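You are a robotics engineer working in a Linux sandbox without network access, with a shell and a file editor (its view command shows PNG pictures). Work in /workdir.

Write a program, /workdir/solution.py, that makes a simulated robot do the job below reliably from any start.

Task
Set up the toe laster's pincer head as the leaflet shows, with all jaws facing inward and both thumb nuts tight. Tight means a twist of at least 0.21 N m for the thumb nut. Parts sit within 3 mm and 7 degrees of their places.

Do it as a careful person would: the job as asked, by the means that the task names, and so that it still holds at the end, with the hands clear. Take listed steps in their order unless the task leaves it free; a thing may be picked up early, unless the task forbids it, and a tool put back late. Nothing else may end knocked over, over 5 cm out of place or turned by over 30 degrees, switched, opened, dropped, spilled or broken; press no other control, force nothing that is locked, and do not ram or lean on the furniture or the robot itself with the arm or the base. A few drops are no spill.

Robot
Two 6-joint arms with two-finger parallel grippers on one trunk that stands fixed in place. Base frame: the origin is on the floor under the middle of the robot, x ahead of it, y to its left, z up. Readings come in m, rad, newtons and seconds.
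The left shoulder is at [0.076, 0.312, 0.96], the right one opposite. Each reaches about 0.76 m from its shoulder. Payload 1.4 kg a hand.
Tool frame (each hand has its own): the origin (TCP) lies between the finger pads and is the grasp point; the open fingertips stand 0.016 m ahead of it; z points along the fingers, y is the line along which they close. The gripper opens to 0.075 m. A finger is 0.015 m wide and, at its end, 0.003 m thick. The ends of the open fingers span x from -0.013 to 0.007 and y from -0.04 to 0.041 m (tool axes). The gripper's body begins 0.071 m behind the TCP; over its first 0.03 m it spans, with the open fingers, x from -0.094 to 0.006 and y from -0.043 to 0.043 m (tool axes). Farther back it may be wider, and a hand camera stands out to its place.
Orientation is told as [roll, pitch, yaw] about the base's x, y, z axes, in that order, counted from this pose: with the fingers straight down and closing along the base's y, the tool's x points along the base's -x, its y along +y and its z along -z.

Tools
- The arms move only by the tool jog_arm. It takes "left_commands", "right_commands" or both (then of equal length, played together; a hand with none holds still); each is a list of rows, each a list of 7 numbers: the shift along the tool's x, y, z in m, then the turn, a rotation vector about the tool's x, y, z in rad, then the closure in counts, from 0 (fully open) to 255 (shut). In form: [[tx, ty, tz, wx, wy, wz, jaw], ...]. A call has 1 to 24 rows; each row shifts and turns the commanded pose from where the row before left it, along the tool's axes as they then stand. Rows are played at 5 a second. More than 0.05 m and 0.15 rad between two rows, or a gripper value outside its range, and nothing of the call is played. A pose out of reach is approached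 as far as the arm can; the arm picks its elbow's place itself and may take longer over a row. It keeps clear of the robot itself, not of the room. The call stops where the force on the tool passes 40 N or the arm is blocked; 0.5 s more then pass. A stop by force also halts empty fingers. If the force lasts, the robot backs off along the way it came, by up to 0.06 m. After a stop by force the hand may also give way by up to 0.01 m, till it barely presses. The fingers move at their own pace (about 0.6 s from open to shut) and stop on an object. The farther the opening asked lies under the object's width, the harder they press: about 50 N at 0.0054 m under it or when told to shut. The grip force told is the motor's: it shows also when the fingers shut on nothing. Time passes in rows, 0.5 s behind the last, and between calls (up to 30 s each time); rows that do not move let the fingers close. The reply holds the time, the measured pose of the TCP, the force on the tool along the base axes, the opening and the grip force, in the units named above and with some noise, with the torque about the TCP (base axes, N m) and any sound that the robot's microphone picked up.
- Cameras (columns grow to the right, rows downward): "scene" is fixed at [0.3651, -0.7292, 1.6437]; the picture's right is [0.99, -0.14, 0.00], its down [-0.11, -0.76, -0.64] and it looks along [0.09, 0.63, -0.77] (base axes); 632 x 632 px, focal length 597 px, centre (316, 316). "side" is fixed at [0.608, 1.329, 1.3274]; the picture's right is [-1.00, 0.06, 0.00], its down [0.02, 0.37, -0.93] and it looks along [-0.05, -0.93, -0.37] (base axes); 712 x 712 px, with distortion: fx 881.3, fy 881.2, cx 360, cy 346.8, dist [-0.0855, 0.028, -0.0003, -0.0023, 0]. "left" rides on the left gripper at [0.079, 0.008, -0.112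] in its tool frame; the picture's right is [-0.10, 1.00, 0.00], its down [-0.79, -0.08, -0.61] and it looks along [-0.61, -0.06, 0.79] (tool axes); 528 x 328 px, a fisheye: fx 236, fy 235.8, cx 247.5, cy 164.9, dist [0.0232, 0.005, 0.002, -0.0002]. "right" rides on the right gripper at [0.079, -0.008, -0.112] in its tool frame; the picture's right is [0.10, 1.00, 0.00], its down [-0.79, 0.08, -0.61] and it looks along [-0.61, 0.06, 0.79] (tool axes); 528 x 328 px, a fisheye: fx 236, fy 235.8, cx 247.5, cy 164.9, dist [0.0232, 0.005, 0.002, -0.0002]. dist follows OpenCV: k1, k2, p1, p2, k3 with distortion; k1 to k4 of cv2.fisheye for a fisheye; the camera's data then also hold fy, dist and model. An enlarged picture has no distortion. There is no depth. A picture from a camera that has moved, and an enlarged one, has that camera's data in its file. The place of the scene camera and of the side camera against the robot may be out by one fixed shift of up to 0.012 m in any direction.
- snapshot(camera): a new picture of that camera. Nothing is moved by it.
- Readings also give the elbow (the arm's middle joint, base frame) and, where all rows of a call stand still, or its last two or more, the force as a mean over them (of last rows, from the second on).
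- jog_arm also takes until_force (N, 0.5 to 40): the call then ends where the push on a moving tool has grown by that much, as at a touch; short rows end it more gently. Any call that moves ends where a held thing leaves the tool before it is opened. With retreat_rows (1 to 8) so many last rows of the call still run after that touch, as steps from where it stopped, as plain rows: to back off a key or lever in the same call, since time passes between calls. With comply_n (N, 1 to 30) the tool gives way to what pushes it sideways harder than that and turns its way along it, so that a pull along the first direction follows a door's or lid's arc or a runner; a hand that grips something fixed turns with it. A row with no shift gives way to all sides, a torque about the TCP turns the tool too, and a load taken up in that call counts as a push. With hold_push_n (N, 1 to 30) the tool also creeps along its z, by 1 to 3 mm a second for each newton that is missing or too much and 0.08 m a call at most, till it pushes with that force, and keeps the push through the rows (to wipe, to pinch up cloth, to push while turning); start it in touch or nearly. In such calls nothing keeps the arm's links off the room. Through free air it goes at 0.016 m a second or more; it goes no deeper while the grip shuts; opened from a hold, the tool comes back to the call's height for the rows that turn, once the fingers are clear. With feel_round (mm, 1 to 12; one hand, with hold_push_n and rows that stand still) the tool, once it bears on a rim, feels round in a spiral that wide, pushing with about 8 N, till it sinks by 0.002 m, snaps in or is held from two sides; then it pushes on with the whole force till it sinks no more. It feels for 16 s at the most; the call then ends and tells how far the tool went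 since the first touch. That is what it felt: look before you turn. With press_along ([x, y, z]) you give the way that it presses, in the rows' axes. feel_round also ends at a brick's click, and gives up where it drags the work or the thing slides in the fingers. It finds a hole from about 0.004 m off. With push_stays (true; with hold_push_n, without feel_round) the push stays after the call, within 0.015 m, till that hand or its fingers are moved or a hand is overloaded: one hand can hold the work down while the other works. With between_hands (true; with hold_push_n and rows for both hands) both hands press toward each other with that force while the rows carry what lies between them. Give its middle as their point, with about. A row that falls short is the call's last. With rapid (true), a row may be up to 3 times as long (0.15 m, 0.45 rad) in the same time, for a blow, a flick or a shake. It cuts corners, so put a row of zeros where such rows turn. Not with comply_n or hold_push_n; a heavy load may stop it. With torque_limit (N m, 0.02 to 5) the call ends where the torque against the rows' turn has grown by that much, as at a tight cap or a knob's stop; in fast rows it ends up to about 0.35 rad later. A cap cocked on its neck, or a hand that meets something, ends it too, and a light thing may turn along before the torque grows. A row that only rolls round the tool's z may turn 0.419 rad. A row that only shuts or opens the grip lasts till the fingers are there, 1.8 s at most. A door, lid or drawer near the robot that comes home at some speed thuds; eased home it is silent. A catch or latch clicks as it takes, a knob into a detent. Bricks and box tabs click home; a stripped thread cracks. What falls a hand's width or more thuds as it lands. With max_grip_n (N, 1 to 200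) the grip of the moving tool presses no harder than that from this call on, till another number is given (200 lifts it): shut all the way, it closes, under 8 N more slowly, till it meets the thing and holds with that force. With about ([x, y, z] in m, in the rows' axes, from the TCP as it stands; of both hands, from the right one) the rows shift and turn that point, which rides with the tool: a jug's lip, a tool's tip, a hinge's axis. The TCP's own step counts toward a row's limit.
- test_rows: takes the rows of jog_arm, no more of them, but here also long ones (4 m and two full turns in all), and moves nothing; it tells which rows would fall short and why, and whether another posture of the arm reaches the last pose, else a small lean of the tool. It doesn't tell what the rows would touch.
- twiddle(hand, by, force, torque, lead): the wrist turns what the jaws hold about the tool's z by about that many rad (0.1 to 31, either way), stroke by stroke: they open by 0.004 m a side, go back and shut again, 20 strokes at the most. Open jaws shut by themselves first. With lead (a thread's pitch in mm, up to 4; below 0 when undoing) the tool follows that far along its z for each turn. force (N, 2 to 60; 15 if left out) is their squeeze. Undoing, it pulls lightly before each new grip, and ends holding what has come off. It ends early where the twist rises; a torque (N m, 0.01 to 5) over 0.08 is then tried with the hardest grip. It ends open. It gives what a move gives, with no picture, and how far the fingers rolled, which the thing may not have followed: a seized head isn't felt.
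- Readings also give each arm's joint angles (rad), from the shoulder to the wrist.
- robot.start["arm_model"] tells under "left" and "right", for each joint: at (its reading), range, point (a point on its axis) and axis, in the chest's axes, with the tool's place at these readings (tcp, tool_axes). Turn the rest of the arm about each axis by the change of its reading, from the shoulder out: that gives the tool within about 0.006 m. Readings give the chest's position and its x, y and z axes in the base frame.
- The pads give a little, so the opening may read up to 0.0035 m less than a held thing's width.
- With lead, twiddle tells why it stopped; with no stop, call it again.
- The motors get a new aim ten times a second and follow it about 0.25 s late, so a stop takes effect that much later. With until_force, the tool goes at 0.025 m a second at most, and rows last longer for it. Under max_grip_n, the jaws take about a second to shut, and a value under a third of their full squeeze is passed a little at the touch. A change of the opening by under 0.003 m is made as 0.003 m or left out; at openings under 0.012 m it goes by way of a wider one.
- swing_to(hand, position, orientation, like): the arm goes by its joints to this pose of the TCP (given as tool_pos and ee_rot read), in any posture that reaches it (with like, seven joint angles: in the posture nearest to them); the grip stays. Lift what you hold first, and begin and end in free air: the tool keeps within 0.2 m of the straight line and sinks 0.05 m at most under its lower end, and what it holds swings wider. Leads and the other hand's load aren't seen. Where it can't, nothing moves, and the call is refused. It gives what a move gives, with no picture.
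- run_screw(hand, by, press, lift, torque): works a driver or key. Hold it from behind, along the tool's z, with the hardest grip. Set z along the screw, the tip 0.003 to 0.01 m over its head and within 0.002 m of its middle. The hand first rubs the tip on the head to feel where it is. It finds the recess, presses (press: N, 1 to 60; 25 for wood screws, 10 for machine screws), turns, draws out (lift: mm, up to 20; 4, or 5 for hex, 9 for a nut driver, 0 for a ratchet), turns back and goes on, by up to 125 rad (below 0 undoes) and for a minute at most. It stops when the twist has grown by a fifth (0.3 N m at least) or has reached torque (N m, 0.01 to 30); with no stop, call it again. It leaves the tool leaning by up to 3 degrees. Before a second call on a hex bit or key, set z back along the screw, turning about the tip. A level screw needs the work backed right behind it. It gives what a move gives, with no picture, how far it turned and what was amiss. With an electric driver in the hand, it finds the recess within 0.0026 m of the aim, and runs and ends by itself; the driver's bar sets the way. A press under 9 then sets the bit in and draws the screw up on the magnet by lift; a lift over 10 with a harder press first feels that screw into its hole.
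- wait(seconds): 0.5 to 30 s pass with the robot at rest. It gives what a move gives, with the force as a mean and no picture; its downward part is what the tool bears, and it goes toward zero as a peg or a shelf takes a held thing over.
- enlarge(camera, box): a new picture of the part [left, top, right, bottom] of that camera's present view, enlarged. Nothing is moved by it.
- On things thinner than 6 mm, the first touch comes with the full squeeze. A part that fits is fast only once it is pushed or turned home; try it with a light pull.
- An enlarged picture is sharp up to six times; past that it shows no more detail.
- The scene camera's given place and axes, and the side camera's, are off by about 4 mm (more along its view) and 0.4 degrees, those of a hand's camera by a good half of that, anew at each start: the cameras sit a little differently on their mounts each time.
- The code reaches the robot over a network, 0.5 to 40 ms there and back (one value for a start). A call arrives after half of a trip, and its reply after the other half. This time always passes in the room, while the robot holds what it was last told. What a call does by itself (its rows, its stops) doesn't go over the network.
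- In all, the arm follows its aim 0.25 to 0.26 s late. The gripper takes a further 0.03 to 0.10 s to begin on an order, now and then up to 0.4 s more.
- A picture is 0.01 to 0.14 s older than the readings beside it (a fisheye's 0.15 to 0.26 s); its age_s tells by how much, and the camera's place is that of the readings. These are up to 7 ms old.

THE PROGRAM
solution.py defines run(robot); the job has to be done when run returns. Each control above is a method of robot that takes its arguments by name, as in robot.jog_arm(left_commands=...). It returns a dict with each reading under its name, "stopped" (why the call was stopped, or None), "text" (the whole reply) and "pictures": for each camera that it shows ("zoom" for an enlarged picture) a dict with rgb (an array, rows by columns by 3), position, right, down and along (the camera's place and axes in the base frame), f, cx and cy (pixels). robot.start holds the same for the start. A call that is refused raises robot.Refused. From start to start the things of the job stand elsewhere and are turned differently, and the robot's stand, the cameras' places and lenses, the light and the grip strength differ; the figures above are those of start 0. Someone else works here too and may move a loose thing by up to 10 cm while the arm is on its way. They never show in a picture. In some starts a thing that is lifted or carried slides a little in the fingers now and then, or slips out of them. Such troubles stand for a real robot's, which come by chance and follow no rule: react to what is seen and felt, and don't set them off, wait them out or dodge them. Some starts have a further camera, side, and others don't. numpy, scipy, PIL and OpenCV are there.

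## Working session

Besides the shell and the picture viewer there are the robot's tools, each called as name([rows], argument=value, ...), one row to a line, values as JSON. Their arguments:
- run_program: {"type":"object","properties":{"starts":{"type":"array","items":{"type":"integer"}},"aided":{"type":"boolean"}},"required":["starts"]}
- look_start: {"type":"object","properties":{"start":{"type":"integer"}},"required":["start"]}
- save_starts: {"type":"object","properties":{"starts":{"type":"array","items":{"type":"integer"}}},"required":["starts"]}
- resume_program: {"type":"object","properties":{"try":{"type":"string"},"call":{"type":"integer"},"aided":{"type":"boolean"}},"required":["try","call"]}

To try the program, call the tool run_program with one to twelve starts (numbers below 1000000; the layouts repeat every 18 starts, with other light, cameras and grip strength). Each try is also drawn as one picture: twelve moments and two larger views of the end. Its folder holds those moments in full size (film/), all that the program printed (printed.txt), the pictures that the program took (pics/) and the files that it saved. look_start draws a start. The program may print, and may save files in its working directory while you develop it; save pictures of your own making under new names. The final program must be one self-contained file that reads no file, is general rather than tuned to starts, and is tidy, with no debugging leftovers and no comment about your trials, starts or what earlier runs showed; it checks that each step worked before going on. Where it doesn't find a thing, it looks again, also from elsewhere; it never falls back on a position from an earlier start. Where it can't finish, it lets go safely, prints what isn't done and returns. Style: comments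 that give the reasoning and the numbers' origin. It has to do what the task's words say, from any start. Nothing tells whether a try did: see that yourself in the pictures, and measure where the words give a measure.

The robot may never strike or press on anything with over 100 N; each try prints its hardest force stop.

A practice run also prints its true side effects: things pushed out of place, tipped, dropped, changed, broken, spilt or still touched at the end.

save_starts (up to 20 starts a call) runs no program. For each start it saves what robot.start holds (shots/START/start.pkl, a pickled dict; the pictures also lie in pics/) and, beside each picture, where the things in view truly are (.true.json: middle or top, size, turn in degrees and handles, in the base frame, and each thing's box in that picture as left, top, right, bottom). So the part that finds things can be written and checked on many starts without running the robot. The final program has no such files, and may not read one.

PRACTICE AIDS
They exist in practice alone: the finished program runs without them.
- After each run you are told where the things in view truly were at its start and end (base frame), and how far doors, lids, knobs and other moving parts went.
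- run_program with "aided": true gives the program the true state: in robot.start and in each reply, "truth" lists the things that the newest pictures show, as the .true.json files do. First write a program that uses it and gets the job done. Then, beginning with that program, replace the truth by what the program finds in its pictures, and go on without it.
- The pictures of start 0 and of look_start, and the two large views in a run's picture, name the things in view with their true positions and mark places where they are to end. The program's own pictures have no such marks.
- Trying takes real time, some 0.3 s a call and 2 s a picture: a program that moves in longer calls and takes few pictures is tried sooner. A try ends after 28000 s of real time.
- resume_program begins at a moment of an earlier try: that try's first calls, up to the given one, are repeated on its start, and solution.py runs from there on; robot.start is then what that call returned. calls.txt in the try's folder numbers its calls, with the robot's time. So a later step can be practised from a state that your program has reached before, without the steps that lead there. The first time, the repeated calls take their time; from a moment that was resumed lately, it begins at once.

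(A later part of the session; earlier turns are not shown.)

```bash
cd /workdir; cat src/g_world.py
```

```text
# ================================================================ seeing the bench

class FixedCamera:
    def __init__(self, robot, name):
        self.robot, self.name, self.lens = robot, name, robot.start['pictures'][name]
        self.pose = told_pose(self.lens)
        self.bench_colour, self.bench_samples = None, []

    def whole(self):
        h, w = self.lens['rgb'].shape[:2]
        return self.enlarged([0, 0, w, h])

    def look(self, point, radius):
        c, lens = apply(inv(self.pose), point), self.lens
        xy = c[:2] / max(c[2], 0.01)
        u, v = [lens['cx'], lens['cy']] + lens['f'] * xy * (1 + lens.get('dist', [0])[0] * xy @ xy)
        box = box_around(u, v, lens['f'] * radius / norm(c), lens)
        return box and self.enlarged(box)

    def enlarged(self, box):
        view = View(self.robot.enlarge(camera=self.name, box=box)['pictures']['zoom'], self.pose)
        view.camera = self
        return view


BENCH_CELLS = np.mgrid[0.16:0.8:0.025, -0.7:0.71:0.025, BENCH + 0.012:1].reshape(3, -1).T
UNKNOWN = BENCH + 0.085     # no loose part is taller: the height to keep to while some are not found
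ON_BENCH = leeway([20, 20, 0.7], [0.3, 0.3, 20])    # a thing that rests on the bench can only slide and turn
IN_SOCKET = leeway(1.5, 1.5)
FOUND = 0.45        # the score at which a thing counts as found where nothing was known of it
SURE = 0.22         # the score that bears it out where it was expected


class World:
    """What is known of the things on the bench, and the ways to find out more."""

    def __init__(self, robot):
        self.arms = [Arm(robot, side) for side in MIRROR]
        self.cameras = [FixedCamera(robot, name) for name in ('scene', 'side') if name in robot.start['pictures']]
        self.seats = leaflet_steps()
        self.things, self.head, self.leaflet = [], None, None
        self.leads = []     # (colour, place, weight): where a thing was last, or a patch that no shape has fitted
        self.unseen = np.ones(len(BENCH_CELLS))
        self.trodden = []   # where things have stood: there is bench between them

    def missing(self):
        wanted = [seat.kind for seat in self.seats] + [HOLDER] * 2
        return [kind for kind in dict.fromkeys(wanted) if sum(t.kind is kind for t in self.things) < wanted.count(kind)]

    def forget(self, thing):
        self.things.remove(thing)
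        self.leads.append((thing.kind.colour, np.r_[thing.middle[:2], BENCH + 0.015], 2))
        self.unseen = np.maximum(self.unseen, 0.1 + ramp(norm((BENCH_CELLS - thing.middle)[:, :2]), 0.25, 0.08))

    def ground(self):
        """The outline of what is surely bench."""
        self.trodden = np.vstack([*self.trodden] + [apply(T, solid.corners)[:, :2] for solid, T in self.solids()])
        self.trodden = self.trodden[ConvexHull(self.trodden).vertices]
        return self.trodden

    def solids(self, but=None):
        held = [arm.load for arm in self.arms]
        return [(t.kind.solid, t.pose) for t in self.things if t is not but and t not in held]

    def screens(self, view, but=None):
        """All known solids that show in the picture."""
        solids = self.solids(but) + [(TRUNK, np.eye(4))]
        for arm in self.arms:
            solids += arm.hand(arm.tool) if view.camera is arm else arm.body(arm.joints)
            if arm.load not in (None, but):
                solids.append((arm.load.kind.solid, arm.tool @ arm.grip))
        eye, axis = view.pose[:3, 3], view.rays(view.size / 2)
        field = np.arccos((view.rays(view.size * [[0, 0], [0, 1], [1, 0], [1, 1]]) @ axis).min())

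        def shows(solid, T):
            to = apply(T, solid.middle) - eye
            return norm(to) < solid.radius or np.arccos(unit(to) @ axis) < field + np.arcsin(solid.radius / norm(to))
        return [pair for pair in solids if shows(*pair)]

    def learn_bench_colour(self, view):
        """From the bare bench round the head."""
        P = apply(self.head.pose, np.mgrid[-0.2:0.15:0.015, -0.45:0.45:0.015, 0:1].reshape(3, -1).T)
        P = P[view.within(view.project(P))]
        P = P[~hidden(P + MM * EZ, view.pose[:3, 3], self.screens(view))]
        u, v = view.project(P).astype(int).T
        view.camera.bench_samples += list(np.log(view.soft[v, u] + 8))
        if view.camera.bench_samples:
            view.camera.bench_colour = np.median(view.camera.bench_samples, 0)

    @staticmethod
    def paint(view, colour):
        """How much each pixel has the colour. Exposure, shade and glare differ from place to place, so
        pixels are told against the bench within some 50 mm of them."""
        if not view.paints:
            tone = np.log(view.soft + 8) - view.camera.bench_colour.astype(np.float32)
            r, g, b = np.moveaxis(tone[4::8, 4::8], -1, 0)
            bench = np.exp(-0.5 * (((r - g) / 0.06) ** 2 + ((g - b) / 0.06) ** 2 + (g / 0.4) ** 2))
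            spread = min(0.05 * view.scale(view.on_level(view.size / 2, BENCH)) / 8, 25)
            near = cv2.GaussianBlur(np.dstack([r * bench, g * bench, b * bench, bench]), (0, 0), spread)
            r, g, b = np.moveaxis(tone - cv2.resize(near[..., :3] / (near[..., 3:] + 0.01), tuple(view.size)), -1, 0)
            view.paints['tones'] = r - g, g - b, g
        if colour not in view.paints:
            view.paints[colour] = COLOURS[colour](*view.paints['tones']).astype(np.float32)
        return view.paints[colour]

    def judge(self, view, kind, fit, screens):
        """Scores a fit from 0 to 1 by its edges, by the colour within it, and by the lack of it round it."""
        middle, eye = apply(fit.pose, kind.solid.middle), view.pose[:3, 3]
        shape = view.silhouette(kind.solid, fit.pose, painted_only=True)
        width = max(3, int(4 * MM * view.scale(middle)))
        rim = cv2.dilate(shape.astype(np.uint8), np.ones((2 * width + 1,) * 2, np.uint8)) > view.silhouette(kind.solid, fit.pose)
        shares = []
        for mask in (shape, rim):
            v, u = np.nonzero(mask)
            v, u = v[::len(v) // 300 + 1], u[::len(u) // 300 + 1]
            seen = ~hidden(eye + view.rays(np.c_[u, v]) * norm(middle - eye), eye, screens)
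            shares.append(self.paint(view, kind.colour)[v, u][seen].sum() / (seen.sum() + 10))
        fit.kind, fit.fill = kind, shares[0] - shares[1]
        fit.score = fit.match * fit.points / (fit.points + 15) * (0.35 + 0.65 * ramp(fit.fill, 0, 0.6))
        return fit

    def spot(self, view, kind, poses, reach, but=None, prior=ON_BENCH, keep=4):
        """The best fit of the kind in the picture, within `reach` mm of any of these poses."""
        screens, fits = self.screens(view, but), [Fit(poses[0])]
        for T in search(view, kind.solid, poses, reach, self.paint(view, kind.colour), screens, keep):
            fits.append(self.judge(view, kind, refine([view], kind.solid, T, prior, screens, reach=4), screens))
        return max(fits, key=lambda fit: fit.score)

    # ---- the fixtures

    def find_head(self, camera):
        """Its blue paint gives it away: no other patch of that size on the bench has it."""
        view = camera.whole()
        r, g, b = np.moveaxis(np.log(view.soft + 4), -1, 0)
        blue = (ramp(b - r, 0.3, 0.6) * ramp(b - g, 0.1, 0.25)).astype(np.float32)
        grid = np.moveaxis(np.mgrid[0.15:0.9:0.005, -0.6:0.6:0.005, 0:1][..., 0], 0, -1) + (BENCH + 0.012) * EZ
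        uv = view.project(grid).astype(np.float32)
        share = cv2.blur(cv2.remap(blue, uv[..., 0], uv[..., 1], cv2.INTER_LINEAR), (52, 52))
        at = grid[np.unravel_index(share.argmax(), share.shape)] * [1, 1, 0] + BENCH * EZ
        screens = self.screens(view)
        poses = search(view, HEAD.solid, [frame(rot_z(a * DEG), at) for a in range(-30, 31, 5)], 60, blue, screens, 2)
        return max([refine([view], HEAD.solid, T, leeway([20, 20, 5], [0.5, 0.5, 5]), screens, 10) for T in poses]
                   + [Fit(frame(None, at))], key=lambda fit: fit.match)

    def sight_head(self, view, shift, turn):
        """The head as this picture has it, taken to be within so many mm and degrees of where it is known."""
        screens, T = self.screens(view, self.head), self.head.pose
        poses = [T]
        if shift > 5:
            eye, axis = view.pose[:3, 3], view.pose[:3, 2]
            rolls = np.arange(-(turn // 2), turn // 2 + 1) * 2 * DEG
            poses = search(view, HEAD.solid, [nudged(T, np.r_[0, 0, 0, axis * a], eye) for a in rolls], shift,
                           None, screens, 2, on_level=False) or poses
            poses = [refine([view], HEAD.solid, P, leeway(shift, turn), screens, 14).pose for P in poses]
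        return max((refine([view], HEAD.solid, P, leeway(shift, turn), screens, 3) for P in poses), key=lambda fit: fit.match)

    def anchor(self, camera):
        """Sets a fixed camera's place right by the head, so that it and the arms agree."""
        view = camera.look(self.head.middle, 0.2)
        fit = view and self.sight_head(view, 20, 0.5)
        if fit and fit.match > 0.35:
            camera.pose = self.head.pose @ inv(fit.pose) @ camera.pose
        self.learn_bench_colour(camera.whole())

    def sight_leaflet(self, camera):
        """It stands somewhere behind the head and faces the robot. Tells whether this camera sees it."""
        view, best = camera.whole(), Fit(np.eye(4))
        self.learn_bench_colour(view)
        if camera.bench_colour is None:
            return False
        screens = self.screens(view, self.leaflet)
        poses = [self.head.pose @ level(x, 0, 0, turn) for x in (200, 330) for turn in range(-24, 25, 4)]
        for T in search(view, LEAFLET.solid, poses, 200, self.paint(view, 'white'), screens):
            for reach in (25, 8):
                fit = refine([view], LEAFLET.solid, T, leeway([40, 40, 4], [0.5, 0.5, 5]), screens, reach)
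                T = fit.pose
            best = max(best, self.judge(view, LEAFLET, fit, screens), key=lambda fit: fit.score)
        if best.score > FOUND:
            self.leaflet.pose = best.pose
        return best.score > FOUND

    # ---- loose things

    def sight(self, camera, thing, all_turns=False):
        """The thing as that camera has it, if it is about where it was known to be. all_turns: it may also
        have been taken for turned otherwise, as a pincer's front for its back."""
        kind = thing.kind
        view = camera.look(thing.middle, kind.solid.radius + 0.02)
        if view is None:
            return Fit(thing.pose)

        def turned(turns):
            return [nudged(thing.pose, np.r_[0, 0, 0, 0, 0, a * DEG], thing.middle) for a in turns]
        prior = leeway([20, 20, 2.5], [1, 1, 20]) if abs(thing.pose[2, 2]) > 0.995 else leeway(4, 4)
        fit = self.spot(view, kind, turned((0, -7, 7)), 14, thing, prior)
        if len(kind.alike) > 2:
            fit.pose = fit.pose @ level(0, 0, 0, heading(inv(fit.pose) @ thing.pose) / DEG)
        elif all_turns:
            other = self.spot(view, kind, turned(range(20, 341, 10)), 14, thing, prior)
            fit = other if other.score > 1.1 * fit.score else fit
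        return fit

    def in_plain_view(self, camera, thing):
        """Would most of the thing show to that fixed camera, if it were there?"""
        view = camera.look(thing.middle, thing.kind.solid.radius + 0.02)
        counts = [len(view.edge_points(thing.kind.solid, thing.pose, screens)[0]) for screens in (self.screens(view, thing), ())] if view else [0, 0]
        return counts[0] > 0.7 * counts[1]

    def patches(self, view, kinds):
        """Pixels in the middle of the patches that could be one of these kinds, the likeliest first."""
        colour = kinds[0].colour
        paint = self.paint(view, colour).copy()
        if colour == 'wood':
            paint = np.maximum(paint, 0.6 * self.paint(view, 'black'))     # a holder is half hidden by its pincers
        familiar = self.paint(view, 'bench') > 0.5
        for solid, T in self.screens(view):
            mask, known = view.silhouette(solid, T), COLOUR_OF.get(solid)
            familiar |= mask & (known is not None)
            # The robot and the leaflet have all kinds of colours; grey steel passes for cream or wood.
            if known in (None, 'white', colour) or (known == 'blue' and colour == 'wood'):
                paint[cv2.dilate(mask.astype(np.uint8), np.ones((5, 5), np.uint8)) > 0] = 0
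        solid_paint = cv2.morphologyEx((paint > 0.4).astype(np.uint8), cv2.MORPH_OPEN, np.ones((3, 3), np.uint8))
        count, labels, stats, middles = cv2.connectedComponentsWithStats(solid_paint)
        strength = np.bincount(labels.ravel(), paint.ravel(), count) / stats[:, 4].clip(1)
        ranked = []
        for k in range(1, count):
            at = view.on_level(middles[k], BENCH + 0.015)
            area = stats[k, 4] / view.scale(at) ** 2
            likeness = strength[k] * max(min(area / kind.patch_area, kind.patch_area / area) for kind in kinds)
            # The floor and the next bench have such colours too; this bench is told by what lies round the patch.
            ring = np.round(middles[k] + arc(1, 1, 0, 6, 24) * (np.sqrt(stats[k, 4]) + 0.015 * view.scale(at))).astype(int)
            ring = ring[view.within(ring, 0)]
            if likeness > 0.06 and 0.12 < at[0] < 0.9 and abs(at[1]) < 0.8 and familiar[ring[:, 1], ring[:, 0]].sum() > 7:
                ranked.append((likeness, middles[k]))
        return [uv for _, uv in sorted(ranked, key=lambda pair: -pair[0])]

    def identify(self, view, kind, poses, ray, relief, prior, keep):
        """The best fit of a kind whose colour lies on that line of sight. Each of the poses is slid along
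        that line till it rests on what is there."""
        if not len(poses):
            return Fit(np.eye(4))
        poses, skin = np.array(poses), kind.solid.skin(7)
        line = view.pose[:3, 3] + np.arange(0.05, 3, 0.002)[:, None] * ray
        poses[:, :3, 3] = line[np.argmax(relief.over(line) < 0.012)] - poses[:, :3, :3] @ kind.patch_middle
        for _ in range(3):
            gaps = np.percentile(relief.over(apply(poses, skin)), 2, axis=1)
            poses[:, :3, 3] -= gaps[:, None] * ray / ray[2]
        return self.spot(view, kind, list(poses), 4 + 600 * kind.solid.radius, prior=prior, keep=keep)

    def could_rest(self, fit):
        """Does it lie on something, and if it is not flat on the bench, is there something to lean on?"""
        P, relief = apply(fit.pose, fit.kind.solid.skin(4)), Relief(self.solids())
        lowest = np.percentile(relief.over(P), 1)
        flat = max(T[2, :3] @ fit.pose[2, :3] for T in fit.kind.rests) > np.cos(7 * DEG) and abs(P[:, 2].min() - BENCH) < 4 * MM
        return flat or (-12 * MM < lowest < 4 * MM and not Relief(self.solids(), 0).clear(P, (6, 5)) and P[:, 2].min() < UNKNOWN + 0.02)

    def examine(self, view, kinds, ray):
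        """Which of the kinds lies on that line of sight, and how? Most things stand upright on the bench.
        Only a hand camera is near enough to tell the height of one that doesn't, by its size."""
        bench, relief, loose = Relief([]), Relief(self.solids()), leeway(6, 10)
        trials = [(lambda kind: kind.turned(kind.rests[:1], 6 if kind.solid.radius > 0.07 else 15), bench, ON_BENCH, 5),
                  (lambda kind: kind.turned(kind.rests[1:], 6 if kind.solid.radius > 0.07 else 15), bench, ON_BENCH, 5)]
        if view.camera in self.arms:
            trials += [(lambda kind: kind.turned(kind.rests, 15), relief, loose, 6), (lambda kind: kind.askew, relief, loose, 16)]
        best = Fit(np.eye(4))
        for poses, ground, prior, keep in trials:
            for kind in kinds if best.score < 0.62 else ():
                fit = self.identify(view, kind, poses(kind), ray, ground, prior, keep)
                if prior is loose and fit.score:
                    fit = self.spot(view, kind, [fit.pose], 1, prior=loose)
                # Freedom to tilt makes any fit a little better, so it has to win clearly.
                if fit.score > best.score * (1.1 if prior is loose else 1) and self.could_rest(fit):
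                    best = fit
        return best

    def scan(self, view):
        """Looks closely at the patches in the picture that have the colour of a missing thing."""
        for colour in ('wood', 'green', 'cream', 'red', 'yellow', 'black'):
            if colour == 'black':
                self.scan_holders(view.camera)
            tried = []
            # A black patch is most likely a pincer in a holder, as long as one of those is missing.
            while len(tried) < 3 and not (colour == 'black' and HOLDER in self.missing()):
                kinds = [kind for kind in self.missing() if kind.colour == colour]
                patches = [uv for uv in (kinds and self.patches(view, kinds)) if all(norm(uv - t) > 4 for t in tried)]
                if not patches:
                    break
                at = view.on_level(patches[0], BENCH + 0.015)
                close = view.camera.look(at, 1.5 * max(kind.solid.radius for kind in kinds) + 0.01)
                fit = self.examine(close, kinds, view.rays(patches[0])) if close else Fit(np.eye(4))
                if fit.score > FOUND and (view.camera in self.arms or fit.pose[2, 2] > 0.99 or fit.kind is PLATE):
                    self.things.append(Thing(fit.kind, fit.pose))
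                else:
                    tried.append(patches[0])
                    self.leads.append((colour, at, 0.3 + 3 * fit.score))
        shown = view.within(view.project(BENCH_CELLS), 20) & ~hidden(BENCH_CELLS, view.pose[:3, 3], self.screens(view))
        self.unseen[shown] *= 0.2

    def likeliest_place(self):
        """Where to look next for what is missing: at a lead, or on bench that no picture has shown."""
        colours = [kind.colour for kind in self.missing()]
        self.leads = sorted((lead for lead in self.leads if lead[0] in colours), key=lambda lead: lead[2])
        # Parts are laid out round the head, where the arms reach.
        reach = np.min([norm((BENCH_CELLS - shoulder(side))[:, :2]) for side in MIRROR], 0)
        odds = self.unseen * ramp(reach, 0.72, 0.55) * (Relief(self.solids()).over(BENCH_CELLS) > 0)
        odds *= ramp(norm(BENCH_CELLS - self.head.middle), 0.62, 0.2)
        around = np.exp(-norm(BENCH_CELLS[:, None] - BENCH_CELLS) ** 2 / 0.06 ** 2) @ odds * (odds > 0.3 * odds.max())
        if self.leads and self.leads[-1][2] > min(around.max() / 4, 0.9):
            at = self.leads[-1][1]
            self.leads = [lead for lead in self.leads if norm(lead[1] - at) > 0.05]
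            return at
        self.unseen[around.argmax()] *= 0.2
        return BENCH_CELLS[around.argmax()]

    def scan_holders(self, camera):
        """The side pincers stand in a row, one behind the other, so their patches tell little; their
        shape is tried all along the holders' middle lines."""
        for holder in [t for t in self.things if t.kind is HOLDER]:
            view = SIDE in self.missing() and camera.look(holder.middle + 0.03 * EZ, 0.11)
            while view and SIDE in self.missing():
                poses = [holder.pose @ level(0, y, IN_HOLDER, turn) for y in range(-75, 76, 5) for turn in (0, 180)]
                poses = [T for T in poses if all(norm((t.pose - T)[:2, 3]) > 0.025 for t in self.things if t.kind is SIDE)]
                fit = self.spot(view, SIDE, poses, 2, prior=IN_SOCKET, keep=6)
                if fit.score < 0.9 * FOUND:
                    break
                self.things.append(Thing(SIDE, fit.pose))
```

```bash
cd /workdir; cat src/d_arm.py
```

```text
# ================================================================ the arms
# Link lengths and joint ranges are those of robot.start["arm_model"]. The left arm's first and last
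# two joints count the other way round.

MIRROR = {'left': -1, 'right': 1}
LOW = np.array([-2.583, -1.536, 0.035, -1.536, 0.035, -2.059])
HIGH = np.array([3.019, 2.059, 3.054, 1.536, 3.107, 2.059])
DOWN = np.diag([-1.0, 1, -1])       # the tool's axes at roll, pitch and yaw zero
FLANGE = frame(DOWN, (-0.044, 0, -0.1663))
AXES = [2, 1, 1, 1, 0, 2]
LINKS = np.array([[0, 0, 0], [0.02, 0, 0], [0, 0, 0.264], [0.245, 0, 0.06], [0, 0, -0.074], [0, 0, 0]])
ZERO = np.array([0, 0, 1, 1, 1, 0]) * np.pi / 2
# Rough masses (kg) and their places on the links: they only shape the sag, whose size is measured.
MASSES = [(0, (0, 0, 0)), (1.0, (0, 0, 0.15)), (0.8, (0.12, 0, 0.05)), (0.45, (0.04, 0, -0.06)),
          (0.35, (0, 0, -0.03)), (0.6, (0, 0, -0.075))]
OPEN = 0.075


def senses(side):
    return np.array([MIRROR[side], 1, 1, 1, -MIRROR[side], -MIRROR[side]])


def shoulder(side):
    return np.array([0.06, -0.3 * MIRROR[side], 0.96])


def links(side, q):
    """The frames of the six links, for one set of joint angles or a stack of them."""
    angle = (np.asarray(q) - ZERO) * senses(side)
    T, frames = frame(None, shoulder(side)), []
    for j, axis in enumerate(AXES):
        a, b = (axis + 1) % 3, (axis + 2) % 3
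        step = np.tile(frame(None, LINKS[j]), angle.shape[:-1] + (1, 1))
        step[..., a, a] = step[..., b, b] = np.cos(angle[..., j])
        step[..., b, a] = np.sin(angle[..., j])
        step[..., a, b] = -step[..., b, a]
        T = T @ step
        frames.append(T)
    return frames


def tool_at(side, q):
    return links(side, q)[5] @ FLANGE


def joints_for(side, T):
    """The joint angles for a tool pose or a stack of them, elbow up; NaN where it is out of reach."""
    R = T[..., :3, :3]
    wrist = T[..., :3, 3] - R @ np.array([0.044, 0, 0.1663]) - shoulder(side)
    swing = np.arctan2(wrist[..., 1], wrist[..., 0])
    c, s = np.cos(swing)[..., None], np.sin(swing)[..., None]
    M = R @ DOWN
    row0, row1 = c * M[..., 0, :] + s * M[..., 1, :], c * M[..., 1, :] - s * M[..., 0, :]
    pitch, lean = np.arctan2(row0[..., 2], M[..., 2, 2]), -np.arcsin(row1[..., 2].clip(-1, 1))
    out = norm(wrist[..., :2]) - 0.02 + 0.074 * np.sin(pitch)
    up = wrist[..., 2] + 0.074 * np.cos(pitch)
    upper, fore, crank = 0.264, np.hypot(0.245, 0.06), np.arctan2(0.06, 0.245)
    cos = (out ** 2 + up ** 2 - upper ** 2 - fore ** 2) / (2 * upper * fore)
    bend = np.arccos(np.where(np.abs(cos) <= 1, cos, np.nan))
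    lift = np.arctan2(out, up) - np.arctan2(fore * np.sin(bend), upper + fore * np.cos(bend))
    angle = np.stack([swing, lift, bend + crank - np.pi / 2, pitch - lift - bend - crank + np.pi / 2, lean,
                      np.arctan2(row1[..., 0], row1[..., 1])], -1)
    return angle * senses(side) + ZERO


def joint_axes(side, frames):
    return [sense * T[..., :3, axis] for sense, T, axis in zip(senses(side), frames, AXES)]


def jacobian(side, q, point):
    frames = links(side, q)
    p = apply(frames[5] @ FLANGE, point)
    return np.array([np.r_[np.cross(a, p - T[:3, 3]), a] for a, T in zip(joint_axes(side, frames), frames)]).T


def gravity_torques(side, q):
    frames = links(side, q)
    moment, mass, torques = 0, 0, []
    for T, axis, (m, at) in list(zip(frames, joint_axes(side, frames), MASSES))[::-1]:
        moment, mass = moment + m * (T @ np.r_[at, 1])[..., :3], mass + m
        arm = moment - mass * T[..., :3, 3]
        torques.append(9.81 * (arm[..., 0] * axis[..., 1] - arm[..., 1] * axis[..., 0]))
    return np.stack(torques[::-1], -1)


class Arm:
    """One arm. Callers speak of where the tool truly is; this class knows how far the readings are out.

    errors, six of each: the joints' offsets, their sag per N m, their gear play, the nudge of the camera
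    on its mount, and that of the whole arm on the trunk. USUAL and SPREAD say what to expect of them."""

    USUAL = np.r_[np.zeros(6), 0, 0.05, 0.15, 0.2, 0.2, 0, 0.13, 0.02, 0, 0.02, 0.04, 0.03, np.zeros(10), -0.6, 0] * DEG
    SPREAD = np.r_[np.full(6, 3 * DEG), np.array([1, 5, 10, 20, 40, 1, 4, 3, 1, 3, 4, 4]) / 100 * DEG,
                   np.full(3, 2.5 * MM), np.full(3, 0.3 * DEG), np.full(3, 15 * MM), np.array([0.5, 0.6, 0.01]) * DEG]

    def __init__(self, robot, side):
        self.robot, self.side = robot, side
        self.errors = self.USUAL.copy()
        self.drift = np.zeros(6)        # the way each joint last went, -1 to 1: the side its play lies on
        self.q = None
        self.note(robot.start)
        self.aim = self.q.copy()        # the joint angles of the commanded pose
        self.lost = True                # the commanded pose is not known for sure
        self.jaw = 0
        self.load = self.grip = self.held_width = None      # the thing in the hand, its pose in the tool frame
        self.trying, self.failures = None, []               # tool poses: the one now tried, and those that failed
        self.bench_colour, self.bench_samples = None, []
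        # How far friction leaves each joint behind its aim, going down and going up; learnt on the way.
        self.lag = np.array([[4, 14, 7, 10, 8, 7]] * 2) * 0.001
        self.lens = robot.start['pictures'][side]
        self.mount = inv(tool_at(side, self.q)) @ told_pose(self.lens)

    # ---- where it is

    def note(self, reply):
        q = np.delete(np.array(reply[self.side + '_joint angles'], float), 2)    # the third reading is a dummy
        if self.q is not None:
            self.drift = np.clip(self.drift + (q - self.q) / 0.0025, -1, 1)
        self.q, self.reply = q, reply
        self.width = reply[self.side + '_gripper_width']
        return reply

    def bent(self, q, drift):
        """What has to be added to the readings q to get the true joint angles."""
        e = self.errors
        return e[:6] + e[6:12] * gravity_torques(self.side, q) - e[12:18] * drift

    @property
    def joints(self):
        return self.q + self.bent(self.q, self.drift)

    @property
    def base(self):
        return nudged(np.eye(4), self.errors[24:], shoulder(self.side))

    def links(self, joints):
        base = self.base
        return [base @ T for T in links(self.side, joints)]

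    def tool_at(self, joints):
        return self.base @ tool_at(self.side, joints)

    def joints_for(self, T):
        return joints_for(self.side, inv(self.base) @ T)

    @property
    def tool(self):
        return self.tool_at(self.joints)

    def camera_on_tool(self):
        return nudged(self.mount, self.errors[18:24])

    def slack(self, joints):
        """How far (rad) a posture is from the nearest joint stop or from a straight elbow; < 0 if beyond."""
        q = joints - self.errors[:6]
        room = np.minimum(np.minimum(q - LOW, HIGH - q).min(-1), np.minimum(q, joints)[..., 2] - 0.42)
        return np.nan_to_num(room, nan=-1)

    def solve(self, T, slack=0.03):
        joints = self.joints_for(T)
        return joints if np.all(self.slack(joints) > slack) else None

    # ---- looking

    def look(self, point, radius):
        """An enlarged picture of what lies within `radius` of the point, or None if that is out of view."""
        camera, lens = self.tool @ self.camera_on_tool(), self.lens
        c = apply(inv(camera), point)
        if c[2] < 0.3 * norm(c):
            return None
        off_axis = np.arccos(c[2] / norm(c))
        u, v = [lens['cx'], lens['cy']] + lens['f'] * off_axis * (1 + lens['dist'][0] * off_axis ** 2) * unit(c[:2])
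        box = box_around(u, v, lens['f'] * np.arctan(radius / norm(c)), lens)
        if box is None:
            return None
        view = View(self.robot.enlarge(camera=self.side, box=box)['pictures']['zoom'], camera)
        view.camera = self
        return view

    def whole(self):
        return self.look(apply(self.tool @ self.mount, 0.3 * EZ), 0.45)

    def hand(self, T):
        """The hand as (solid, pose) pairs."""
        return [(FINGERS[s], shifted(T, s * self.width / 2 * T[:3, 1])) for s in (1, -1)] + [(PALM, T)]

    def body(self, joints):
        frames, T = self.links(joints), self.tool_at(joints)
        return self.hand(T) + [(HAND_CAMERA, T), (WRIST, frames[4]), (FOREARM, frames[2]), (UPPER_ARM, frames[1])]

    def still_holds(self):
        return self.width > 0.5 * self.held_width

    # ---- moving

    def send(self, rows, **options):
        for k in range(0, len(rows), 24):
            reply = self.note(self.robot.jog_arm(**{self.side + '_commands': rows[k:k + 24]}, **options))
            if reply['stopped']:
                self.aim, self.lost = self.q.copy(), True
                return False
        return True

    def play(self, aims, rest=1, **options):
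        """Commands these joint angles one a row, and then `rest` rows for the arm to come to rest."""
        rows, T = [], tool_at(self.side, self.aim)
        for aim in np.clip(aims, LOW + 0.003, HIGH - 0.003):
            whole = gap(tool_at(self.side, aim), T)
            # A row may be 0.05 m and 0.15 rad long.
            n = int(max(norm(whole[:3]) / 0.045, norm(whole[3:]) / 0.135)) + 1
            for following in tool_at(self.side, np.linspace(self.aim, aim, n + 1)[1:]):
                rows.append([*map(float, gap(inv(T) @ following, np.eye(4))), self.jaw])
                T = following
            self.aim = aim
        return self.send(rows + [[0] * 6 + [self.jaw]] * rest, **options)

    def take_bearings(self):
        """Rows only add to the commanded pose, and a stop changes that; a swing to where the tool
        already is sets it anew."""
        if self.lost:
            T = tool_at(self.side, self.q)
            turn = Rotation.from_matrix(T[:3, :3] @ DOWN).as_euler('xyz')
            try:
                aim = self.q.copy()
                self.note(self.robot.swing_to(hand=self.side, position=T[:3, 3].tolist(), orientation=turn.tolist(),
                                              like=np.insert(self.q, 2, 0).tolist()))
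                self.aim, self.lost = aim, False
            except self.robot.Refused:
                pass

    def follow(self, path, pace=0.03, rest=1, **options):
        """Goes through these true postures at up to `pace` m a row, easing in and out. Each joint's aim
        runs ahead by its lag, so that friction does not bend the path."""
        path = np.vstack([self.joints, path])
        path = np.vstack([path[:1]] + [np.linspace(a, b, 6)[1:] for a, b in zip(path, path[1:])])
        tips = tool_at(self.side, path)[:, :3, 3]
        rows = np.r_[0, np.cumsum(np.maximum(norm(np.diff(tips, axis=0)) / pace, norm(np.diff(path, axis=0)) / (4.5 * pace)))]
        n = int(rows[-1] + min(rows[-1], 2)) + 1
        speed = np.minimum(np.minimum(np.arange(n) + 1, n - np.arange(n)), 3)
        at = np.r_[0, np.cumsum(speed)] / speed.sum() * rows[-1]
        path = np.stack([np.interp(at, rows, column) for column in path.T], -1)
        aims, lead, drift = [], self.aim - self.q, self.drift
        for before, joints in zip(path, path[1:]):
            step = joints - before
            lead, drift = np.clip(lead + 8 * step, -self.lag[0], self.lag[1]), np.clip(drift + step / 0.0015, -1, 1)
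            aims.append(joints - self.bent(joints - self.errors[:6], drift) + lead)
        start = self.q
        done = self.play(aims, rest, **options)
        way = np.sign(path[-1] - path[max(-4, -len(path))])
        self.learn_lag(way * (way * (self.q - start) > 0.02) * done)
        return done

    def learn_lag(self, way):
        for j in np.flatnonzero(way):
            behind = way[j] * (self.aim[j] - self.q[j])
            if -0.01 < behind < 0.03:
                k = int(way[j] > 0)
                self.lag[k, j] = max(0.001, 0.75 * self.lag[k, j] + 0.25 * behind)

    def line(self, goal, pace=0.012, **options):
        """Goes straight to the pose; False if that is out of reach or the arm was stopped."""
        T = self.tool
        whole = gap(goal, T)
        n = int(max(norm(whole[:3]) / 0.008, norm(whole[3:]) / 0.05)) + 1
        path = self.solve(np.array([nudged(T, whole * (k + 1) / n) for k in range(n)]), -0.01)
        return path is not None and self.follow(path, pace, **options)

    def inch(self, miss, point, care=(1, 1, 1), rest=0):
        """One small step to take out the miss (a nudge at that point of the tool). Each joint that has to
        break loose lands some 2 mrad off, so only those that do more good than that are moved.
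        care: the weight of a mm along x, y and z; a degree counts as a mm and a half."""
        W = np.r_[np.divide(care, MM), np.full(3, 1.5 / DEG)]
        J, miss = W[:, None] * jacobian(self.side, self.joints, point), W * miss
        best = (np.inf, None)
        for choice in range(1, 64):
            free = (choice >> np.arange(6)) % 2 == 1
            step = np.zeros(6)
            step[free] = np.linalg.solve(J[:, free].T @ J[:, free] + np.eye(free.sum()) / 0.05 ** 2, J[:, free].T @ miss)
            cost = norm(J @ step - miss) ** 2 + (J[:, free] ** 2).sum() * 0.0015 ** 2
            if cost < best[0]:
                best = (cost, step)
        step, way = best[1], np.sign(best[1])
        lead, lag = self.aim - self.q, np.where(way > 0, self.lag[1], self.lag[0])
        play = self.errors[12:18] * (way - self.drift) * (way != 0)
        lead = np.where(way != 0, way * np.maximum(0.8 * lag, way * lead), np.clip(lead, -0.4 * self.lag[0], 0.4 * self.lag[1]))
        return self.play([self.q + step + play + lead], rest)

    def settle(self, goal, point=(0, 0, 0), within=0.7, care=(1, 1, 0.6), tries=8):
        """Inches on till that point of the tool is within so many mm of where the goal has it."""
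        for _ in range(tries):
            miss = gap(goal, self.tool, point)
            if norm(miss[:3] * care) < within * MM and norm(miss[3:]) < max(within, 0.7) * DEG:
                return True
            if not self.inch(miss, point, care):
                break
        return False

    def sink(self, goal, point, step=3 * MM):
        """Inches straight down till that point of the tool is at the goal; gives how far short it stuck."""
        stalls = 0
        while True:
            miss = gap(goal, self.tool, point)
            left, miss[2] = -miss[2], max(miss[2], -step)
            if left < 1 * MM or stalls == 3 or not self.inch(miss, point):
                return max(left, 0)
            stalls = stalls + 1 if left + gap(goal, self.tool, point)[2] < -0.25 * miss[2] else 0

    def rest(self):
        self.note(self.robot.wait(seconds=0.5))

    def open_to(self, width, **options):
        self.jaw = int(np.clip(round(255 * (1 - width / OPEN)), 0, 255))
        return self.send([[0] * 6 + [self.jaw]] * 2, **options)


class Gauge:
    """Works out the head's place and both arms' errors from what the hand cameras have seen: the head,
    which stays where it is, and loose things, of which it is known that they rest on the level bench."""

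    def __init__(self, arms, head, middle):
        self.arms, self.head, self.middle = arms, head, middle
        self.guess = np.r_[head[:2, 3], heading(head)]
        self.sightings = []

    def add(self, arm, view, fit, loose=None):
        """loose: the middle of that thing and its pose set down flat, if it is not the head."""
        # The fit's own scatter, plus what the error model and the shapes leave over.
        rest = leeway(0.6, 0.1) if loose is None else leeway([30, 30, 1.5], [0.5, 0.5, 30])
        weight = np.linalg.inv(np.linalg.inv(fit.weight + leeway(50, 20)) + np.linalg.inv(rest))
        self.sightings.append((arm, arm.q, arm.drift, inv(view.pose) @ fit.pose, weight, loose))
        for _ in range(4 if len(self.sightings) < 20 else 1):
            self.improve()

    def improve(self):
        """One Gauss-Newton step on the head's x, y and heading and on the arms' errors."""
        def turning(lever):
            return np.block([[np.eye(3), np.cross(lever, np.eye(3))], [np.zeros((3, 3)), np.eye(3)]])

        x = np.concatenate([self.head[:2, 3], [heading(self.head)]] + [arm.errors for arm in self.arms])
        # The fixed camera that first showed the head may be 12 mm and 0.4 degrees out.
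        weights = np.r_[8 * MM, 8 * MM, 0.5 * DEG, Arm.SPREAD, Arm.SPREAD] ** -2
        H, b = np.diag(weights), weights * (np.r_[self.guess, Arm.USUAL, Arm.USUAL] - x)
        for arm, q, drift, seen, weight, loose in self.sightings:
            middle, place = loose or (self.middle, self.head)
            joints = q + arm.bent(q, drift)
            tool, camera = arm.tool_at(joints), arm.camera_on_tool()
            point = apply(camera @ seen, middle)
            by_joint, J = jacobian(arm.side, joints, point), np.zeros((6, len(x)))
            first = 3 + len(arm.errors) * self.arms.index(arm)
            J[:, first:first + len(arm.errors)] = np.c_[
                by_joint, by_joint * gravity_torques(arm.side, q), -by_joint * drift,
                np.kron(np.eye(2), tool[:3, :3]) @ turning(point - camera[:3, 3]), turning(apply(tool, point) - shoulder(arm.side))]
            if loose is None:
                J[[0, 1, 5], [0, 1, 2]] = -1
            miss = gap(place, tool @ camera @ seen, middle)
            weight = weight / np.sqrt(1 + miss @ weight @ miss / 20)    # a wild sighting counts for less
            H += J.T @ weight @ J
            b += J.T @ weight @ miss
        x += np.linalg.solve(H, b)
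        self.head = frame(rot_z(x[2]), (x[0], x[1], BENCH))
        for arm, errors in zip(self.arms, x[3:].reshape(2, -1)):
            arm.errors = errors
```

```bash
cd /workdir; cat src/b_models.py; cat src/c_vision.py
```

```text
# ================================================================ the kit
# All sizes are in mm and were measured on enlarged pictures of the parts, taken from all sides.
# The head's frame: origin under the middle of its base plate, x toward the toe.

SIDEWAYS = frame(np.array([EX, EZ, -EY]).T)     # for outlines drawn in the x-z plane
SOCKETS = [(68, 0, 0)] + [(x, s * y, s * turn) for x, y, turn in
                          [(50.1, 37.8, 47.2), (11.4, 57.3, 77.2), (-31.3, 58.1, 100.5)] for s in (1, -1)]


def peg(outline, tip, z0, z1, chamfer, hide=''):
    return [Prism(outline, z0, z1 - chamfer, False, hide=hide),
            Prism(outline, z1 - chamfer, z1, False, taper=tip, hide='bs')]


def head_solid():
    outer, inner = np.arccos(-40 / 98), np.arccos(-40 / 63)
    horseshoe = np.vstack([arc(98, 78, -outer, outer, 41, (-12, 0)), arc(63, 43, inner, -inner, 41, (-12, 0))])
    prisms = [Prism(box_ring(250, 270, corner=15), 0, 12, fillet=1, hide='b'),
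              Prism(horseshoe, 12, 30, False, [box_ring(18.6, 16.6, (x, y), a) for x, y, a in SOCKETS], hide='bs')]
    for x, top in ((-4, 50), (-95, 40)):
        prisms += [Prism(circle(25, (x, 0)), 12, top, False, hide='b')]
        prisms += peg(box_ring(12, 12, (x, 0)), box_ring(8.8, 8.8, (x, 0)), top, top + 13, 2.8)
    for s in (1, -1):
        prisms += [Prism(circle(16, (98.8, 62 * s)), 12, 88, False, hide='b'),
                   Prism(span(-56, 30, 99 * s, 125 * s), 12, 88, fillet=3, hide='b')]
        for x, top in ((-38, 107), (14, 101)):
            prisms += peg(circle(8.2, (x, 112 * s)), circle(5.2, (x, 112 * s)), 88, top, 1.5, 'bt')
        prisms += [Prism(circle(9.4, (x, 120 * s), 12), 12, 15, False, hide='bs') for x in (110, -110)]
    return Solid(prisms, 2)


def pincer_solid(width):
    """Origin under the foot of the steel shank, jaws toward x."""
    front = [(9, 48), (17.9, 67.4), (15.6, 71.4), (8, 66.8), (1.2, 48)]
    rear = [(-1.2, 48), (6.4, 67.1), (14, 71.9), (12.2, 73.9), (-2.9, 66), (-9, 48)]
    return Solid([Prism(box_ring(14.8, 12.8), 0, 2.8, False, taper=box_ring(18, 16), hide='ts'),
                  Prism(box_ring(18, 16), 2.8, 30, False), Prism(box_ring(17.6, 15.6), 30, 48, hide='bt')]
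                 + [Prism(jaw, -width / 2, width / 2, pose=SIDEWAYS) for jaw in (front, rear)], 1, 0.1)


def pad_solid():
    """Origin at the mouth of its square socket, the round tip toward x."""
    outline = np.vstack([arc(40, 24, -np.pi / 2, np.pi / 2, 17), [(-32, 23), (-32, -23)]])
    return Solid([Prism(outline, 0, 14, holes=[box_ring(12.6, 12.6)], hide='t'), Prism(outline, 14, 20, hide='b')])


def guide_solid():
    """Origin at the mouth of its square socket; the hollow opens toward x."""
    ring, half = box_ring(28, 54, corner=3), np.arccos(3.45 / 24.2)
    top = np.vstack([[(14, 25.5), (11, 27)], ring[6:18], [(11, -27), (14, -25.5)],
                     arc(24.2, 24.2, np.pi + half, np.pi - half, 17, (17.45, 0))])
    return Solid([Prism(ring, 0, 19, holes=[box_ring(12.6, 12.6)], hide='t'), Prism(ring, 19, 20, hide='bt'), Prism(top, 20, 38, hide='b'),
                  Prism(span(13.9, 14, -22, 22), 19, 20, hide='bs')])


def plate_solid():
    """Origin under the stud's hole, x toward the pin's hole. Turned over, it fits the right side."""
    hollow = arc(98.8, 80, np.arcsin(12.5 / 80), np.arccos(-43.7 / 98.8), 25, (26, -112))
    outline = np.vstack([[(-17.7, 16), (88.3, 16), (154.2, -36.7), (154.2, -99.5)], hollow])
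    return Solid([Prism(outline, 0, 10, holes=[circle(8.6), circle(8.6, (52, 0))], hide='s')], 2.5, 0.3)


def nut_solid():
    """The knob has twelve sides, near enough to a circle; its collar goes below."""
    return Solid([Prism(circle(29.6, n=28), 5.4, 16, holes=[circle(8.8)]), Prism(circle(17.2), 0, 5.4, hide='t')], 1, 0.3)


def holder_solid():
    """Its sockets lie along the middle line, y; holders differ in how many they have."""
    return Solid([Prism(box_ring(60, 190, corner=5), 0, 20)], 2.5)


def leaflet_solid():
    """The board leans back at 60 degrees on a foot; origin under the middle of its lower edge."""
    return Solid([Prism(span(0, 306, -210, 210), -1, 0, pose=frame(rot(-60 * DEG * EY)), hide='bs'),
                  Prism([(3, 0), (193, 0), (154, 260)], -205, 205, False, pose=SIDEWAYS, hide='bts')], 6)


# ================================================================ the hand
# Tool frame; read off pictures of the gripper taken square-on against a millimetre grid.

# Sections through one finger: z, its -x edge, its +x edge, its thickness.
FINGER = [(16, -6.5, 6.5, 3), (0, -18, 6.5, 5.5), (-20, -34, 6.5, 10), (-37, -53, 6.5, 17), (-48, -71, 7, 21),
          (-57, -96, 7, 24), (-73, -96, 7, 24)]


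def finger_solid(s):
    """The finger on the side s of y, as it lies when the hand is shut."""
    return Solid([Prism(span(a1, b1, 0, s * t1), z1, z0, taper=span(a0, b0, 0, s * t0), hide='bt' if z0 < 16 else 'b')
                  for (z0, a0, b0, t0), (z1, a1, b1, t1) in zip(FINGER, FINGER[1:])], 0.6)


FINGERS = {s: finger_solid(s) for s in (1, -1)}
PALM = Solid([Prism(span(-96, 7, -42, 42), -93, -57), Prism(circle(59, (-44, 0), 12), -200, -93)])
HAND_CAMERA = Solid([Prism(span(72, 103, -20, 20), -139, -108), Prism(span(-15, 72, -13, 13), -131, -120)])
# The wrist motor stands out forward from the link that carries the roll joint.
WRIST = Solid([Prism(span(30, 100, -34, 34), -34, 45), Prism(span(-35, 35, -38, 38), 0, 105)])
FOREARM = Solid([Prism([(-45, -40), (45, -40), (280, 20), (280, 100), (20, 100)], -45, 45, pose=SIDEWAYS)])
UPPER_ARM = Solid([Prism(span(-50, 50, -55, 55), -45, 305)])
# Base frame: the plate that carries both arms, and their two feet.
TRUNK = Solid([Prism(span(-83, 166, -420, 420), 790, 860)] + [Prism(circle(120, (60, y)), 860, 1000) for y in (300, -300)])


# ================================================================ pictures

class View:
    """An undistorted picture, and the camera's pose in the base frame (z along the view)."""

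    def __init__(self, picture, pose=None):
        self.rgb = picture['rgb']
        self.f = picture['f']
        self.centre = np.array([picture['cx'], picture['cy']]) - 0.5    # pixel 0 spans 0 to 1
        self.size = np.array(self.rgb.shape[1::-1])
        self.pose = told_pose(picture) if pose is None else pose
        self.soft = cv2.GaussianBlur(self.rgb.astype(np.float32), (0, 0), 0.9)
        self.maps, self.paints = {}, {}

    def project(self, P):
        C = apply(inv(self.pose), P)
        return C[..., :2] / np.maximum(C[..., 2:], 0.01) * self.f + self.centre

    def within(self, uv, margin=5):
        return (uv > margin).all(-1) & (uv < self.size - 1 - margin).all(-1)

    def scale(self, p):
        """Pixels to the metre at that point."""
        return self.f / max((p - self.pose[:3, 3]) @ self.pose[:3, 2], 0.03)

    def rays(self, uv):
        xy = (np.asarray(uv) - self.centre) / self.f
        return unit(np.concatenate([xy, np.ones(xy.shape[:-1] + (1,))], -1)) @ self.pose[:3, :3].T

    def on_level(self, uv, z):
        d = self.rays(uv)
        return self.pose[:3, 3] + d * (z - self.pose[2, 3]) / np.minimum(d[..., 2:], -0.05)

    def edge_points(self, solid, T, screens=(), every=1):
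        """The solid's edge points that show in this picture, past the screening (solid, pose) pairs:
        their places on the solid, their pixels, the edge's normal there, and whether it is the outline
        of a painted face (the normal then points outward)."""
        eye = self.pose[:3, 3]
        k, P, out = solid.seen_from(apply(inv(T), eye), every)
        W = apply(T, P)
        uv = self.project(W)
        along = self.project(apply(T, P + 0.1 * MM * solid.along[k])) - uv
        # An edge that points at the camera has no direction in the picture.
        ok = self.within(uv) & (norm(along) > 0.025 * MM * self.scale(apply(T, solid.middle)))
        ok[ok] = ~hidden(W[ok] + 0.5 * MM * unit(eye - W[ok]), eye, screens)
        n = unit(along)[:, ::-1] * [-1, 1]
        outward = ((self.project(apply(T, P + 0.1 * MM * out)) - uv) * n).sum(1)
        n[outward < 0] *= -1
        return P[ok], uv[ok], n[ok], (solid.painted[k] & (outward != 0))[ok]

    def steps_across(self, uv, n, reach):
        """Along each normal, +-reach pixels: how much each pixel looks like an edge, and the edge's place."""
        s = np.arange(-reach - 1, reach + 2, dtype=np.float32)
        line = uv[:, None] + s[:, None] * n[:, None]
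        rows = 0
        for aside in (-2, 0, 2):
            X = (line + aside * (n[:, None, ::-1] * [-1, 1])).astype(np.float32)
            rows = rows + cv2.remap(self.soft, X[..., 0], X[..., 1], cv2.INTER_LINEAR, None, cv2.BORDER_REPLICATE) / 3
        rise = (rows[:, 2:] - rows[:, :-2]) / 2
        g = norm(rise)
        a, b, c = g[:, :-2], g[:, 1:-1], g[:, 2:]
        peak = (b > a) & (b >= c)
        place = s[2:-2] + np.where(peak, 0.5 * (a - c) / (a - 2 * b + c - 1e-9), 0)
        # Contrast is told against the brightness, so that it holds in any light; 3 % a pixel is half an edge.
        contrast = peak * norm(rise / (rows[:, 1:-1] + 25))[:, 1:-1]
        leading = contrast / (contrast.max(1, keepdims=True) + 1e-9)
        return contrast ** 2 / (contrast ** 2 + 0.03 ** 2) * (0.5 + 0.5 * leading), place

    def silhouette(self, solid, T, painted_only=False):
        mask = np.zeros(self.size[::-1], np.uint8)
        for prism in solid.prisms:
            if prism.painted or not painted_only:
                uv = np.round(self.project(apply(T, prism.corners)).clip(-5000, 5000)).astype(np.int32)
                if prism.convex:
                    cv2.fillConvexPoly(mask, cv2.convexHull(uv), 1)
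                    continue
                low, high = np.split(uv, 2)
                for face in [low, high, *np.stack([low, high, np.roll(high, 1, 0), np.roll(low, 1, 0)], 1)]:
                    cv2.fillPoly(mask, [face], 1)
        return mask > 0

    def edge_maps(self, shrink):
        """Eight shrunken pictures of how much each pixel looks like an edge, one for each direction."""
        if shrink not in self.maps:
            small = cv2.resize(np.log(self.soft + 25), None, fx=1 / shrink, fy=1 / shrink, interpolation=cv2.INTER_AREA)
            gx, gy = cv2.Sobel(small, cv2.CV_32F, 1, 0) / 8, cv2.Sobel(small, cv2.CV_32F, 0, 1) / 8
            g = np.array([norm(gx * np.cos(a) + gy * np.sin(a)) for a in np.arange(8) * np.pi / 8], np.float32)
            g = np.maximum(g - np.roll(g, 4, 0), 0) ** 2
            self.maps[shrink] = np.array([cv2.GaussianBlur(e, (0, 0), 0.8) for e in g / (g + 0.05 ** 2)])
        return self.maps[shrink]


def hidden(P, eye, screens):
    """Which of the points the (solid, pose) pairs hide from the eye."""
    hit = np.zeros(len(P), bool)
    for solid, T in screens:
        back = inv(T)
        hit[~hit] = solid.blocks(apply(back, P[~hit]), apply(back, eye))
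    return hit


def told_pose(picture):
    u, _, v = np.linalg.svd(np.array([picture['right'], picture['down'], picture['along']]).T)
    return frame(u @ v, picture['position'])


def box_around(u, v, half, lens):
    """The box to enlarge, or None if its middle is not in the picture."""
    h, w = lens['rgb'].shape[:2]
    half = max(half, 28)    # more than some six times enlarged, a picture shows no more
    if 0 < u < w and 0 < v < h:
        return [int(max(u - half, 0)), int(max(v - half, 0)), int(min(u + half, w)), int(min(v + half, h))]
    return None


class Fit:
    """A pose found in pictures. match: the share of the shape's edges that the pictures bear out.
    weight: the information that they gave on (shift, turn) about the solid's middle, in base axes."""

    def __init__(self, pose, match=0.0, points=0, weight=None):
        self.pose, self.match, self.points, self.weight = pose, match, points, weight
        self.kind, self.score, self.fill = None, 0.0, 0.0


def leeway(shift, turn, axes=np.eye(3), lever=np.zeros(3)):
    """The information in 'within so many mm along, and degrees about, these axes', where the turn is
    about a point that lies at `lever` from the solid's middle."""
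    J = np.block([[axes.T, axes.T @ np.cross(lever, np.eye(3))], [np.zeros((3, 3)), axes.T]])
    return J.T / np.r_[np.multiply(shift, MM * np.ones(3)), np.multiply(turn, DEG * np.ones(3))] ** 2 @ J


def refine(views, solid, T, prior, screens=(), reach=2.0, anchor=None):
    """Draws the pose T onto the edges in the pictures, from up to `reach` mm away. The prior holds it
    to the anchor (T itself if none)."""
    anchor = T if anchor is None else anchor
    fit = Fit(T)
    for share in (1, 0.6, 0.3, 0):
        found = []
        for view in views:
            P, uv, n, _ = view.edge_points(solid, T, screens)
            if len(P):
                px = int(np.clip(share * reach * MM * view.scale(apply(T, solid.middle)), 4, 30))
                found.append((view, P, uv, n, px, *view.steps_across(uv, n, px)))
        if sum(len(f[1]) for f in found) < 12:
            return Fit(T)
        for narrow in (2, 2.5, 3, 4):
            middle = apply(T, solid.middle)
            H, b, match = np.zeros((6, 6)), np.zeros(6), []
            for view, P, uv, n, px, strength, place in found:
                W = apply(T, P)
                now = ((view.project(W) - uv) * n).sum(1)
                sigma = max(px / narrow, 1.2)
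                vote = strength * np.exp(-0.5 * ((place - now[:, None]) / sigma) ** 2)
                best = np.arange(len(P)), vote.argmax(1)
                w = vote[best] / (vote.sum(1) + 0.15) * strength[best]
                C = apply(inv(view.pose), W)
                g = (np.c_[n, -(n * C[:, :2] / C[:, 2:]).sum(1)] * view.f / C[:, 2:]) @ view.pose[:3, :3].T
                J = np.c_[g, np.cross(W - middle, g)]
                # Points along one edge err together: about eight of them count as one measurement.
                Jw = J.T * w / sigma ** 2 / 8
                H += Jw @ J
                b += Jw @ (place[best] - now)
                match.append(vote[best])
            T = nudged(T, np.linalg.solve(H + prior, b + prior @ gap(anchor, T, solid.middle)), middle)
        # A straight line in the picture fits the long sides of anything, so the edges of the direction
        # that fares worst count as much again as a third of all.
        match, normals = np.concatenate(match), np.vstack([f[3] for f in found])
        facing = (normals @ arc(1, 1, 0, 0.75 * np.pi, 4).T) ** 4 + 0.02
        fit = Fit(T, 0.75 * match.mean() + 0.25 * (match @ facing / facing.sum(0)).min(), len(match), H)
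    return fit


def search(view, solid, poses, reach, paint=None, screens=(), keep=4, on_level=True):
    """Slides each pose over the picture by up to `reach` mm, and gives the best few where they fit best.
    paint: a picture of how much each pixel has the solid's colour."""
    scale = view.scale(apply(poses[0], solid.middle))
    shrink = int(np.clip(round(max(solid.radius, reach * MM) * scale / 40), 1, 6))
    r = int(reach * MM * scale / shrink) + 1
    maps = view.edge_maps(shrink)
    if paint is not None:
        # The outline of a painted face also counts where the colour ends in its direction.
        small = cv2.GaussianBlur(cv2.resize(paint, maps.shape[:0:-1], interpolation=cv2.INTER_AREA), (0, 0), 1)
        gx, gy = cv2.Sobel(small, cv2.CV_32F, 1, 0) / 3, cv2.Sobel(small, cv2.CV_32F, 0, 1) / 3
        ends = [-gx * np.cos(a) - gy * np.sin(a) for a in np.arange(16) * np.pi / 8]
        maps = np.concatenate([maps, 0.5 * np.tile(maps, (2, 1, 1)) + np.array(ends, np.float32)])
    windows = sliding_window_view(np.pad(maps, ((0, 0), (r + 1, r + 1), (r + 1, r + 1)), constant_values=0.1),
                                  (2 * r + 1, 2 * r + 1), (1, 2))
    ranked = []
    for T in poses:
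        _, uv, n, painted = view.edge_points(solid, T, screens, max(1, len(solid.P) // 400))
        if len(uv) < 10:
            continue
        way = np.round(np.arctan2(n[:, 1], n[:, 0]) * 8 / np.pi).astype(int)
        layer = np.where(painted & (paint is not None), 8 + way % 16, way % 8)
        x, y = np.round((uv + 0.5) / shrink - 0.5).astype(int).T + 1
        # The few extra points in the count keep a shape of which little shows from winning by luck.
        score = windows[layer, y, x].sum(0) / (len(x) + 10)
        dy, dx = np.unravel_index(score.argmax(), score.shape)
        middle = apply(T, solid.middle)
        to = view.project(middle) + shrink * np.array([dx - r, dy - r])
        if on_level:
            T = shifted(T, view.on_level(to, middle[2]) - middle)
        else:
            eye = view.pose[:3, 3]
            turn = swing_onto(middle - eye, view.rays(to))
            T = frame(turn, eye - turn @ eye) @ T
        ranked.append((score.max(), T))
    return [T for _, T in sorted(ranked, key=lambda e: -e[0])[:keep]]
```

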